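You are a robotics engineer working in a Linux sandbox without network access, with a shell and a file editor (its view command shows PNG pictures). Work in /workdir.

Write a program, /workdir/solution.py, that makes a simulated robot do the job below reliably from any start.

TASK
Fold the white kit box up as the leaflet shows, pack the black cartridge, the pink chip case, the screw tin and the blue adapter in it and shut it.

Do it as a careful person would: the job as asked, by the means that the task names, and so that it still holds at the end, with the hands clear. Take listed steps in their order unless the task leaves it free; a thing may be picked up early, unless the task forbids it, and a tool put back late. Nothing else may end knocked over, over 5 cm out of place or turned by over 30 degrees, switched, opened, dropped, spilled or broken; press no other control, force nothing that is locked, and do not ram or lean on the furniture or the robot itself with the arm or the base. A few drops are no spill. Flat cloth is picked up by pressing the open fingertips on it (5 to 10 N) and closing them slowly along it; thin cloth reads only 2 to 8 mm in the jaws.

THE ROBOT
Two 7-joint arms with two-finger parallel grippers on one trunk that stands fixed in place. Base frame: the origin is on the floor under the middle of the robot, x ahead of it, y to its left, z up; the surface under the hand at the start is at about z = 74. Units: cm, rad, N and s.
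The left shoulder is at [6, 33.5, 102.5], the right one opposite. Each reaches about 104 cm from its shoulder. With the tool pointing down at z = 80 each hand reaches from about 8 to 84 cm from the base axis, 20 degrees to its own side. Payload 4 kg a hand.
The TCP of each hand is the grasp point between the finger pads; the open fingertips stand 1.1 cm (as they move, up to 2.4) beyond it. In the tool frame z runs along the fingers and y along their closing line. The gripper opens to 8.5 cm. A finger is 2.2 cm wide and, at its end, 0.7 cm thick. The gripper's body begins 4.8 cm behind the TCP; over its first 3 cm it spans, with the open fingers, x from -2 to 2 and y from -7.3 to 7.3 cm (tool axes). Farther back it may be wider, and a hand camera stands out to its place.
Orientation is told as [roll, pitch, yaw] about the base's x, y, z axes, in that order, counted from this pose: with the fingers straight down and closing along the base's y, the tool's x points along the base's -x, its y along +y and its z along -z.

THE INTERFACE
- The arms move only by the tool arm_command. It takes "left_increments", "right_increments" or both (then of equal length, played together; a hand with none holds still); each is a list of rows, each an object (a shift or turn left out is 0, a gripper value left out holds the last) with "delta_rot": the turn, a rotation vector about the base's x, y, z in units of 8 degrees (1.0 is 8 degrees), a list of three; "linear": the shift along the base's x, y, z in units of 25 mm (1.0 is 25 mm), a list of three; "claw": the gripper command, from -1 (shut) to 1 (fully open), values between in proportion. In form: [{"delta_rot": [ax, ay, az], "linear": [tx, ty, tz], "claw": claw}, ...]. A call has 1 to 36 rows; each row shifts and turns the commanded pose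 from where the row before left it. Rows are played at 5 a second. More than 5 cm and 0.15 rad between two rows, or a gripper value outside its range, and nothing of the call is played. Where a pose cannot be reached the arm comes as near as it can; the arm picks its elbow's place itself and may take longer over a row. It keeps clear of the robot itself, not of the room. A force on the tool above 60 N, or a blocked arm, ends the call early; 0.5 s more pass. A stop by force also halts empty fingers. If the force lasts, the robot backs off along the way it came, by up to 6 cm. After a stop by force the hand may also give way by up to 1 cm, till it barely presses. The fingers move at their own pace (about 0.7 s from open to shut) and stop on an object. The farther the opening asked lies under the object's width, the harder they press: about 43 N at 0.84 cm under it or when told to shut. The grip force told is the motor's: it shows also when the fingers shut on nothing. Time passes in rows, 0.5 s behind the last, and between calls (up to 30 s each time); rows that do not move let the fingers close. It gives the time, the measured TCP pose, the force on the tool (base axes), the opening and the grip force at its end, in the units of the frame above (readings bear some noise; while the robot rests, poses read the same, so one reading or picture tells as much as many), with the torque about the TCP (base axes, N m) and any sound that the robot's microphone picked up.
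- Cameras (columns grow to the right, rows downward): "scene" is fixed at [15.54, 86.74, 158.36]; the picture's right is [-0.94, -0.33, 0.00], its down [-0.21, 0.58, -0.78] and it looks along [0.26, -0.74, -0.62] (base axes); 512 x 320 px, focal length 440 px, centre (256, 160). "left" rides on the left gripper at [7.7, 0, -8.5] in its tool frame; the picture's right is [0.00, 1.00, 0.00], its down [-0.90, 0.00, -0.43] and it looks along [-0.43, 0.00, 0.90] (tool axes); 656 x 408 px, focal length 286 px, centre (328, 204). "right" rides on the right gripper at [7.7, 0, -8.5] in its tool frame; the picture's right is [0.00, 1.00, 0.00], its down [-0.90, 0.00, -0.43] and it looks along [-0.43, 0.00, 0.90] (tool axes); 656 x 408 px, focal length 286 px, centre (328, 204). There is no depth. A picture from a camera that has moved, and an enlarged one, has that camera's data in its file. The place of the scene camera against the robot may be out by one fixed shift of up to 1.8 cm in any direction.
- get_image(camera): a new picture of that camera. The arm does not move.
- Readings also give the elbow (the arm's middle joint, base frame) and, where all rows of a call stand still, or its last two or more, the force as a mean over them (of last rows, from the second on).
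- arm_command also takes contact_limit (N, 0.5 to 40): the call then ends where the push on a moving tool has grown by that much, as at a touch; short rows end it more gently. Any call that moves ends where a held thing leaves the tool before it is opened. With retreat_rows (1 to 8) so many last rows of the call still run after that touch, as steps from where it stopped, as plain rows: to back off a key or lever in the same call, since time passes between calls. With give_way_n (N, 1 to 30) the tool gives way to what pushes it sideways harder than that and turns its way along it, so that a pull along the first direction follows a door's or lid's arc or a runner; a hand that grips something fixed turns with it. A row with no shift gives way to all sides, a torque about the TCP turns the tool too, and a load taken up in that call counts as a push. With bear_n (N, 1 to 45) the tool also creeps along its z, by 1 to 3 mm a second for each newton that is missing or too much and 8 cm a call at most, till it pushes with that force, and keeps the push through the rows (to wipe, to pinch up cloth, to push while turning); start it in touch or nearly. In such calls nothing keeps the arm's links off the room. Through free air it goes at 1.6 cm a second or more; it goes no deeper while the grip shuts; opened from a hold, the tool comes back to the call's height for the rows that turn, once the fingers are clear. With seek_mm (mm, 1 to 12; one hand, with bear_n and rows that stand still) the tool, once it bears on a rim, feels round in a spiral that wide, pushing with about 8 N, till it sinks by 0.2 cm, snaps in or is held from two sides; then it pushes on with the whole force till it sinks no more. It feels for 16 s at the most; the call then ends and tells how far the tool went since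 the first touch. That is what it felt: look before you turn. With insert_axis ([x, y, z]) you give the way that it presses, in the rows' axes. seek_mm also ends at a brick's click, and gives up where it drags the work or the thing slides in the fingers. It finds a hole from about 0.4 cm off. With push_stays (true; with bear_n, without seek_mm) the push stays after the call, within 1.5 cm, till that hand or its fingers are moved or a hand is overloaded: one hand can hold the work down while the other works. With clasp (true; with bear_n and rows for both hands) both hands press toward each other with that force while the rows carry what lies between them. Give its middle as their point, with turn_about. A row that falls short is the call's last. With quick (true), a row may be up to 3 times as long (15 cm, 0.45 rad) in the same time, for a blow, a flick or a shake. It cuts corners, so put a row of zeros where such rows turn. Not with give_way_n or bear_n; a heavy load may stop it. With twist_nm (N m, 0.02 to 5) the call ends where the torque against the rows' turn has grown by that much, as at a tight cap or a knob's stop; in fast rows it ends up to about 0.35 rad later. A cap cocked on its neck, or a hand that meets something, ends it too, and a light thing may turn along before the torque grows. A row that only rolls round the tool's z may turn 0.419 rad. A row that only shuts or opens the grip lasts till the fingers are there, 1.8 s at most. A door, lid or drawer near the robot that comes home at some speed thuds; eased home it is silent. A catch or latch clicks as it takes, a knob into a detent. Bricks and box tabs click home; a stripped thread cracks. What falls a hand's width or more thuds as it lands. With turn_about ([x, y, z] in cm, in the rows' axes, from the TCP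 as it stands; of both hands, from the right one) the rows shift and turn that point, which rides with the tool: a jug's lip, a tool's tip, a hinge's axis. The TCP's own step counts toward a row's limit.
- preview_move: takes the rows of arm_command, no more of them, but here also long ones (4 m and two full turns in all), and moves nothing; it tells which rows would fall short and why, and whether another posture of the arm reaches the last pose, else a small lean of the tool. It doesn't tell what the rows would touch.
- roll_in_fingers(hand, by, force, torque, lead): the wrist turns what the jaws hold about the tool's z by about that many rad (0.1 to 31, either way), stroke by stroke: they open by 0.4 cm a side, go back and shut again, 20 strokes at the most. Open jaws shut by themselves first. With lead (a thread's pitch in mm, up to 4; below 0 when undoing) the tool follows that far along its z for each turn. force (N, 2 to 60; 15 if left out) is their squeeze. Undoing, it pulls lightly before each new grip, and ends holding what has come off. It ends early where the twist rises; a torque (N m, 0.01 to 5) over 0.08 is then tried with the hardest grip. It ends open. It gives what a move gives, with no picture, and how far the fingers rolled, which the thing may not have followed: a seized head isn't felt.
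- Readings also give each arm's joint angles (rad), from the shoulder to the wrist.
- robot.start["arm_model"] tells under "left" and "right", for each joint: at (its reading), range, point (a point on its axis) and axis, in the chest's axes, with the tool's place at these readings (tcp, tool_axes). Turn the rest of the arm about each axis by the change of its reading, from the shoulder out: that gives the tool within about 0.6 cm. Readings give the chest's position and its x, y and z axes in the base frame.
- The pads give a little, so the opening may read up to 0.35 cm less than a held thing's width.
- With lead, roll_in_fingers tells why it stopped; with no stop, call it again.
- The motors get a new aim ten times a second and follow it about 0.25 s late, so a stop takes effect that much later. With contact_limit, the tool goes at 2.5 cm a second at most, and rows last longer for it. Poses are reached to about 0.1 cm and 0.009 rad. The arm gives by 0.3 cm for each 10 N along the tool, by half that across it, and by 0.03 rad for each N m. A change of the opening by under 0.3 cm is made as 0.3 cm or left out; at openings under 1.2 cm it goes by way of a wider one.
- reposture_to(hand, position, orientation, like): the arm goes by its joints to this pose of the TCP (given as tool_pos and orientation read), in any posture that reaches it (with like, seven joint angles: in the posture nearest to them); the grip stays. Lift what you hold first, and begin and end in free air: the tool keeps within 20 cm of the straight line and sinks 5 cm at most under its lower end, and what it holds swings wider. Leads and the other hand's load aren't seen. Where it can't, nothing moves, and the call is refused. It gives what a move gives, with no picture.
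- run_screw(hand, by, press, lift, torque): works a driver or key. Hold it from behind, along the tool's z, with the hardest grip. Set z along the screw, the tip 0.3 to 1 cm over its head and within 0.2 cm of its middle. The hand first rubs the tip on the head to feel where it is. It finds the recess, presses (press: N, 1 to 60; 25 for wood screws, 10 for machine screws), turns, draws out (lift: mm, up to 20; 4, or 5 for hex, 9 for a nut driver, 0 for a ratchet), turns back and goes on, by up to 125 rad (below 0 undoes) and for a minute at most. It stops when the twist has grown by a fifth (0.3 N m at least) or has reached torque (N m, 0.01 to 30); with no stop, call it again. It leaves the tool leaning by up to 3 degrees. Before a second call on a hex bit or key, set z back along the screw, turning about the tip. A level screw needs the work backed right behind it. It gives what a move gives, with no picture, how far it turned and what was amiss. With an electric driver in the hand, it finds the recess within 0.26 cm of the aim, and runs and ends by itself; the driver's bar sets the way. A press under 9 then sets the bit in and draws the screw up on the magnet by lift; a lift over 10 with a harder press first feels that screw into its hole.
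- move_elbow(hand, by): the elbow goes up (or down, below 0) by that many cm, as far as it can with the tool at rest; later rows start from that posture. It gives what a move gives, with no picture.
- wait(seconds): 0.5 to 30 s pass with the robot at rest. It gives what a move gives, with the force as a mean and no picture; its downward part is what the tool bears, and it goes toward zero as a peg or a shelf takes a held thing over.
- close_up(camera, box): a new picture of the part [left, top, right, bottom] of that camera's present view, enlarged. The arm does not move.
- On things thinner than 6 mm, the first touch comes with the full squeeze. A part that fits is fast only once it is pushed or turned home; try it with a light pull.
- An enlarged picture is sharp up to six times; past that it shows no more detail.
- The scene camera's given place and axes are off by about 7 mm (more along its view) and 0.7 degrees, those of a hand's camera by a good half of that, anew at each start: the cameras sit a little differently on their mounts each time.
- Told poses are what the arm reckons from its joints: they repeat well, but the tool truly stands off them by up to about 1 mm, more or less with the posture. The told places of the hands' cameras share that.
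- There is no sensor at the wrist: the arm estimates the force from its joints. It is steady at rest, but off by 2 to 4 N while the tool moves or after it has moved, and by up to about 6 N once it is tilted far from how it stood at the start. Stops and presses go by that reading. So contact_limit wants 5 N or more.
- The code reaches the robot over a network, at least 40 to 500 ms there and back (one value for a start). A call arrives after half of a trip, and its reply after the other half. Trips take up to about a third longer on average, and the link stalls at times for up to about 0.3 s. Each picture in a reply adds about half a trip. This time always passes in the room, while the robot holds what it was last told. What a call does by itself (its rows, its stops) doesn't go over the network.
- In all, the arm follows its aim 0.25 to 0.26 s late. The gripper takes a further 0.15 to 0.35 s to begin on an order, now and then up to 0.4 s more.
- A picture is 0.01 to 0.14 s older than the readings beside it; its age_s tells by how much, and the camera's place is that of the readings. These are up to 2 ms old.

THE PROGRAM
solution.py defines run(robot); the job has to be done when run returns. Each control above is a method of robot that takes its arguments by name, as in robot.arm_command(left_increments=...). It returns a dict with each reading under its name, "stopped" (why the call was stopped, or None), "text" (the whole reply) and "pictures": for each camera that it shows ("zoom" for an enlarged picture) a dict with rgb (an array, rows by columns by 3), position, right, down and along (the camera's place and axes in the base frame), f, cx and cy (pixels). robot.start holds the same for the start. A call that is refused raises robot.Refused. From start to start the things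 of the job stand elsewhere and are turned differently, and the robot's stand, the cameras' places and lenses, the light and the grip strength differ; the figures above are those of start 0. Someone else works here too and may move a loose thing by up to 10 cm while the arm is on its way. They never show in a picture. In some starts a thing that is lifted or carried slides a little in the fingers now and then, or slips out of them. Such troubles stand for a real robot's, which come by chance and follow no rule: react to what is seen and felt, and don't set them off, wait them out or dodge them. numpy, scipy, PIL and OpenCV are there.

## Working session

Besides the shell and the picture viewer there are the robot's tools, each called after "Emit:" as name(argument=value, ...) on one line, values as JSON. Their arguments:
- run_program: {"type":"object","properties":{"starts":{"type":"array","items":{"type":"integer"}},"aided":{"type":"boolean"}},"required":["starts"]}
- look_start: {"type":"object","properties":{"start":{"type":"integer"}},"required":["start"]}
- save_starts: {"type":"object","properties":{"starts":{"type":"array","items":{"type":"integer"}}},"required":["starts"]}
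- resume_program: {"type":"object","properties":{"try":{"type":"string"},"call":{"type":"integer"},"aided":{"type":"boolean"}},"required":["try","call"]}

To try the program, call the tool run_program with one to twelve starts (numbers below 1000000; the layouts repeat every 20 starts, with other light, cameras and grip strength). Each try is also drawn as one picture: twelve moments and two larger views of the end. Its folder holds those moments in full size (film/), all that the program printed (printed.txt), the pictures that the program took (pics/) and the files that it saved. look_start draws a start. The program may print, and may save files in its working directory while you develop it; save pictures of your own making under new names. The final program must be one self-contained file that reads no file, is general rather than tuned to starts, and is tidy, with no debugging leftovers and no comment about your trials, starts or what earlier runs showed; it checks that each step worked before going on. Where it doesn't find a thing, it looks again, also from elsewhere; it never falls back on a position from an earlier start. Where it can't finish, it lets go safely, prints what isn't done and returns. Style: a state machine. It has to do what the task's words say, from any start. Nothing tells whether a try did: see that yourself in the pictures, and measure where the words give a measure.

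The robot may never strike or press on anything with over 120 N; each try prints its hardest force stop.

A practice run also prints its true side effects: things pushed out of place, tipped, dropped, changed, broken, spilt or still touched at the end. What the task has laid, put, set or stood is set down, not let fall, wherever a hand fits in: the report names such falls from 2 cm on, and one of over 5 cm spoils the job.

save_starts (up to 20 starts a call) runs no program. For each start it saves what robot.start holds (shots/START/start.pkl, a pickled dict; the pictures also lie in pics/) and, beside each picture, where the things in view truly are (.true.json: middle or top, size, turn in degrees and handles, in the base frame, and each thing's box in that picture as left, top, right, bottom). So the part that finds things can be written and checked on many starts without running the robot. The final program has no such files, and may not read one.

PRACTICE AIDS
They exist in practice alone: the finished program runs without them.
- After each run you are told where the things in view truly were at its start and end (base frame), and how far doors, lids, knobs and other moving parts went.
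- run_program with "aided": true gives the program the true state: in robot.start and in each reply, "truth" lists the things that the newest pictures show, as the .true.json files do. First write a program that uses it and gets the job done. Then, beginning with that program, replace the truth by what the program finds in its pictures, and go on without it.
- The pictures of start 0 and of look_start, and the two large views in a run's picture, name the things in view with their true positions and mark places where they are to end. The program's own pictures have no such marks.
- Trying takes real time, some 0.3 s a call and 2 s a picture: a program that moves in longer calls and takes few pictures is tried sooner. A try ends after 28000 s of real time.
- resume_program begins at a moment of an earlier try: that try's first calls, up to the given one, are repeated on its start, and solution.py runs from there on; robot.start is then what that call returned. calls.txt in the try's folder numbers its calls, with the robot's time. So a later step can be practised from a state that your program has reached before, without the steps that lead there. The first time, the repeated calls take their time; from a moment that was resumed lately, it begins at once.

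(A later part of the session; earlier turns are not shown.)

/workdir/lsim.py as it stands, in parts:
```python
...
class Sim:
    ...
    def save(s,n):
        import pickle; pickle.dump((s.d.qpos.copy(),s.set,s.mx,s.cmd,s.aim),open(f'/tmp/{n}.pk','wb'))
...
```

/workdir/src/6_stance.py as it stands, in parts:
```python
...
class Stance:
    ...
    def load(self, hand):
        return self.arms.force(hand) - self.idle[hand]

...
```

View /tmp/in.png

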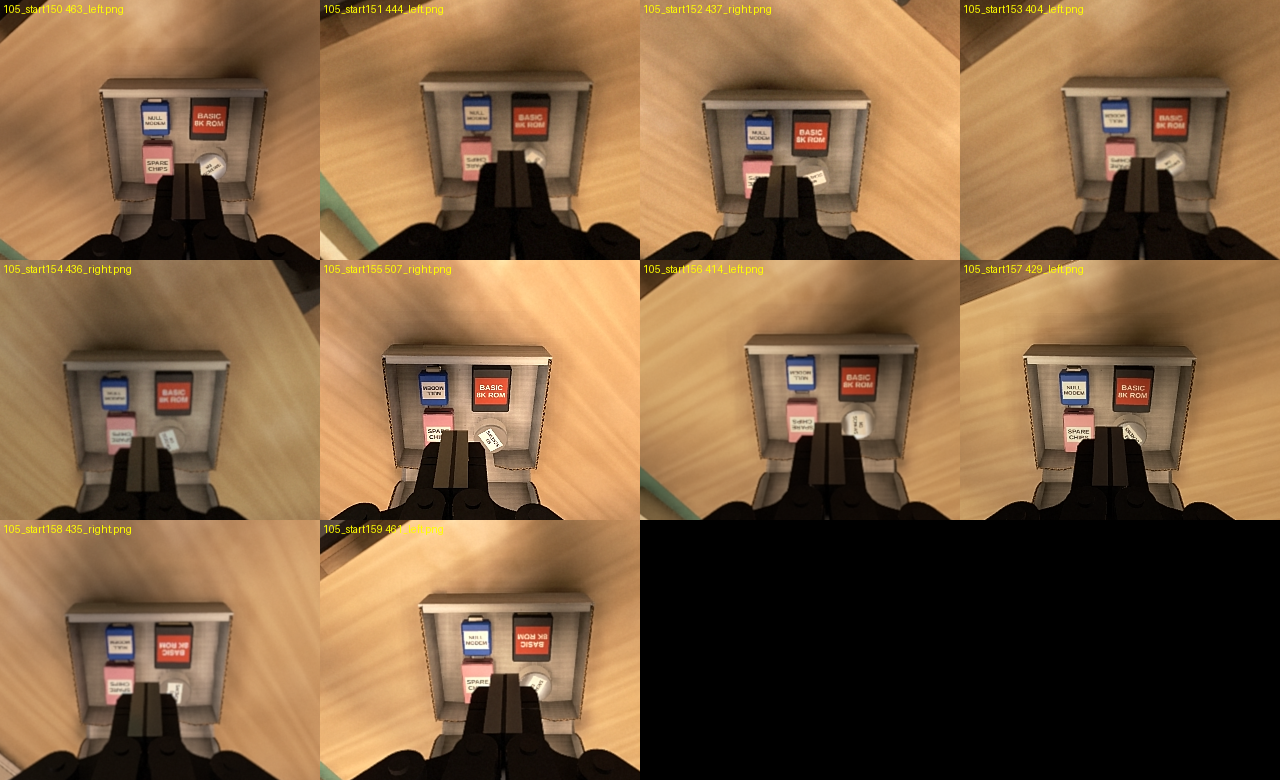

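View /tmp/end.png

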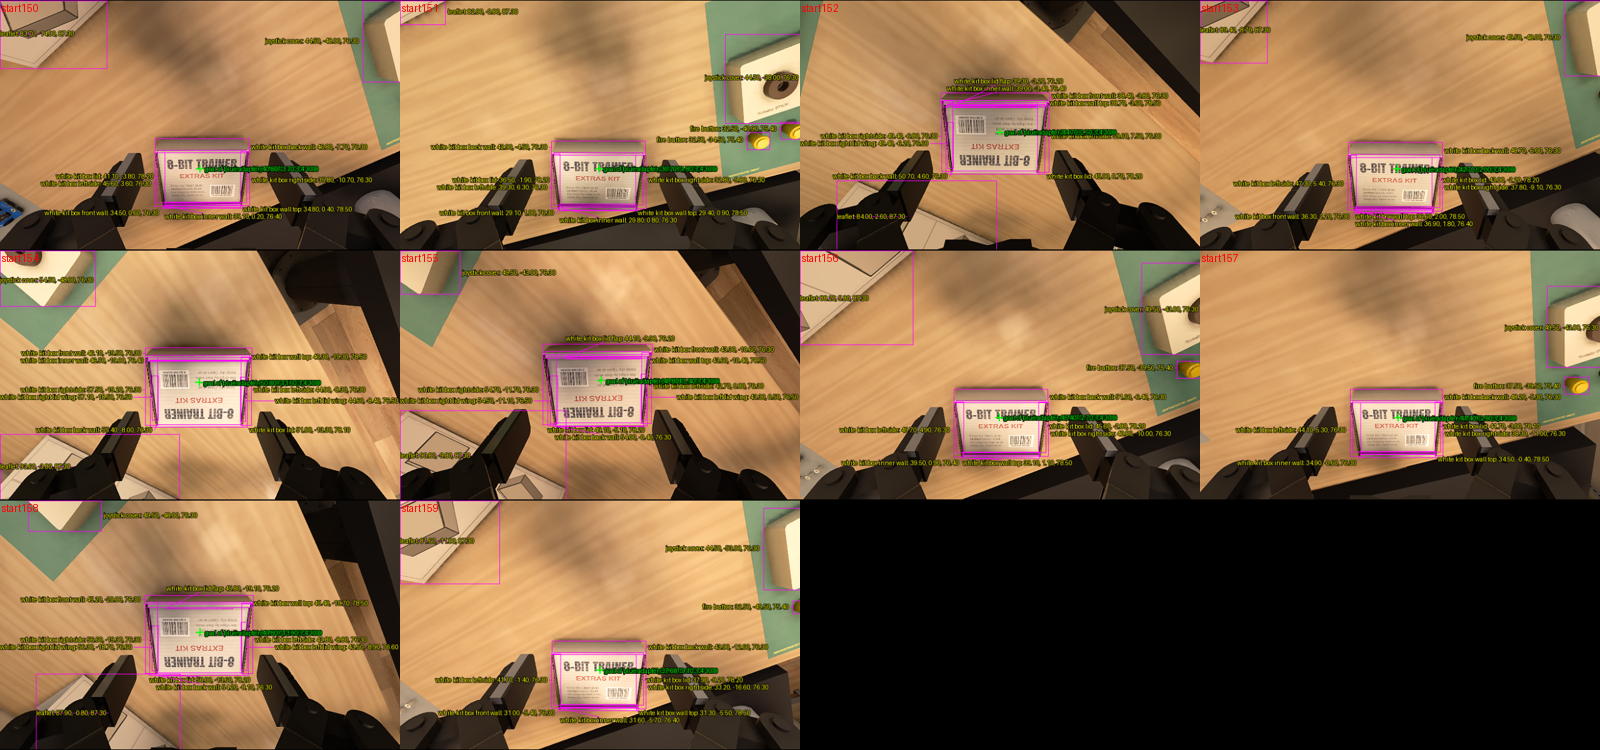

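```bash
cd /workdir && python3 - <<'E'
from PIL import Image, ImageDraw
import glob,os,json
fs=sorted(glob.glob('runs/105_start151/pics/*_left.png'))
zs=[(f,json.load(open(f[:-4]+'.json'))) for f in fs]
print([ (os.path.basename(f)[:3], round(j['position'][2]-74,1)) for f,j in zs][-45:])
fs=fs[-40:-5]
W,H=262,163
im=Image.new('RGB',(6*W,6*H))
for i,f in enumerate(fs):
    t=Image.open(f).resize((W,H)); ImageDraw.Draw(t).text((2,2),os.path.basename(f),fill='red'); im.paste(t,(i%6*W,i//6*H))
im.save('/tmp/s151.png')
E
```

```text
[('252', 30.1), ('277', 31.5), ('280', 32.7), ('286', 7.3), ('310', 31.4), ('314', 17.0), ('318', 12.6), ('322', 11.2), ('327', 34.7), ('330', 35.3), ('334', 34.7), ('338', 35.9), ('343', 17.1), ('346', 12.7), ('350', 11.2), ('353', 16.1), ('355', 16.1), ('357', 16.9), ('363', 32.5), ('369', 17.2), ('372', 12.9), ('376', 11.2), ('380', 16.2), ('382', 16.2), ('385', 17.0), ('391', 32.5), ('396', 17.1), ('399', 12.8), ('403', 11.1), ('406', 16.1), ('408', 16.1), ('410', 16.9), ('416', 32.3), ('421', 17.5), ('424', 13.3), ('428', 11.4), ('431', 16.4), ('433', 16.4), ('435', 17.1), ('441', 32.6), ('444', 32.7), ('449', 9.7), ('458', 17.9), ('463', 18.2), ('469', 31.5)]
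```

View /tmp/s151.png

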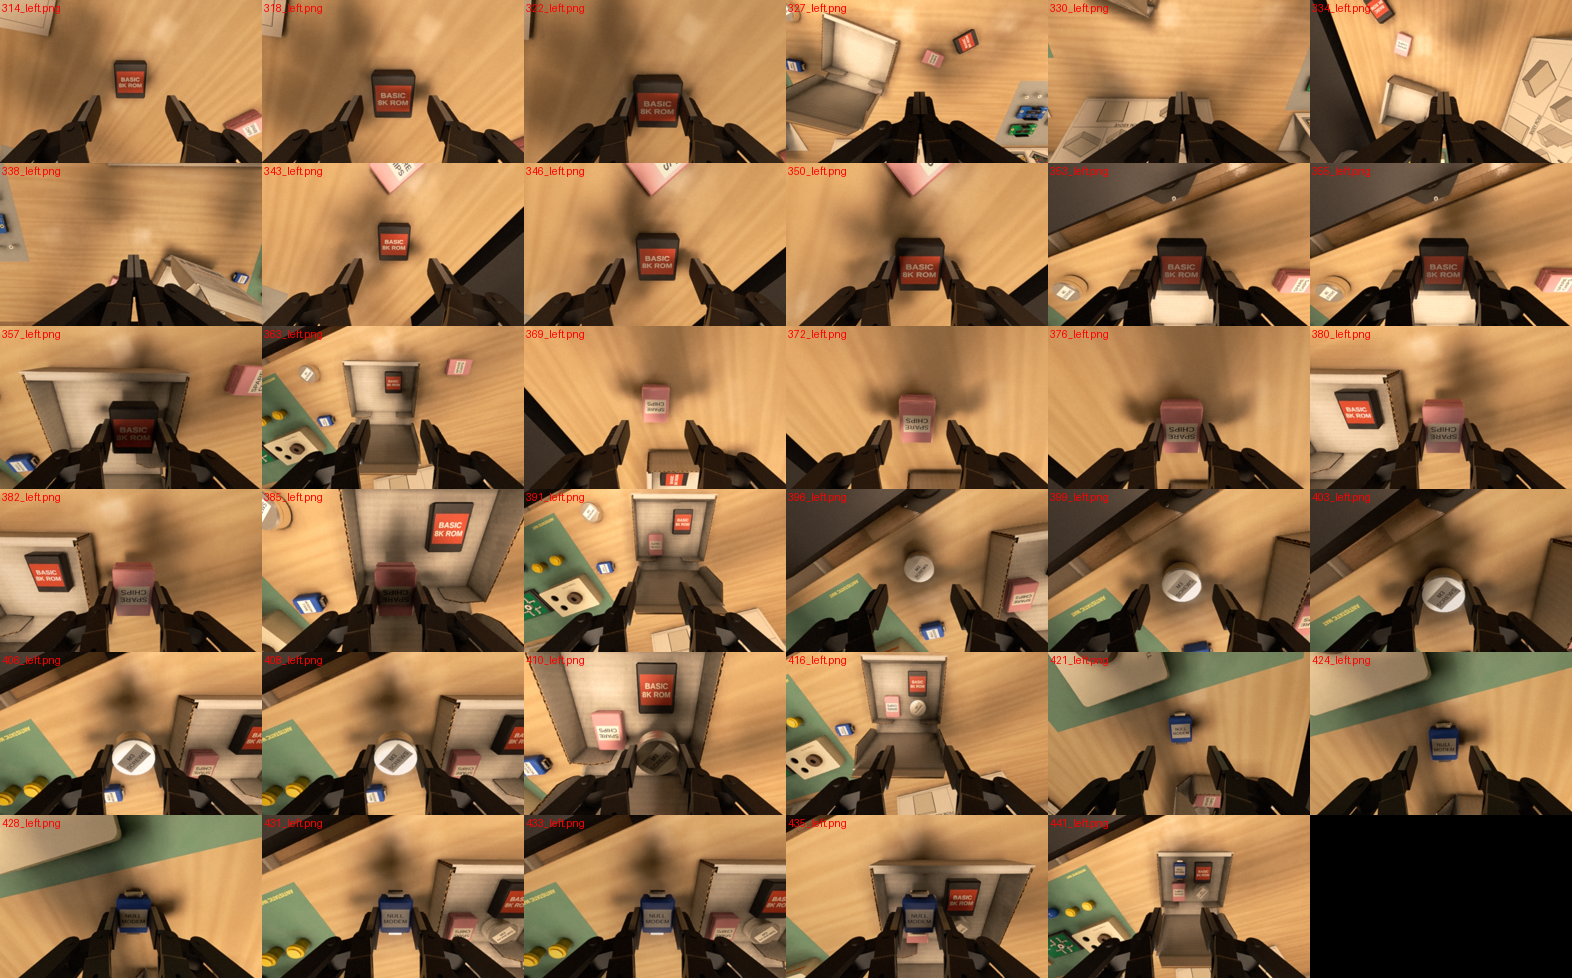

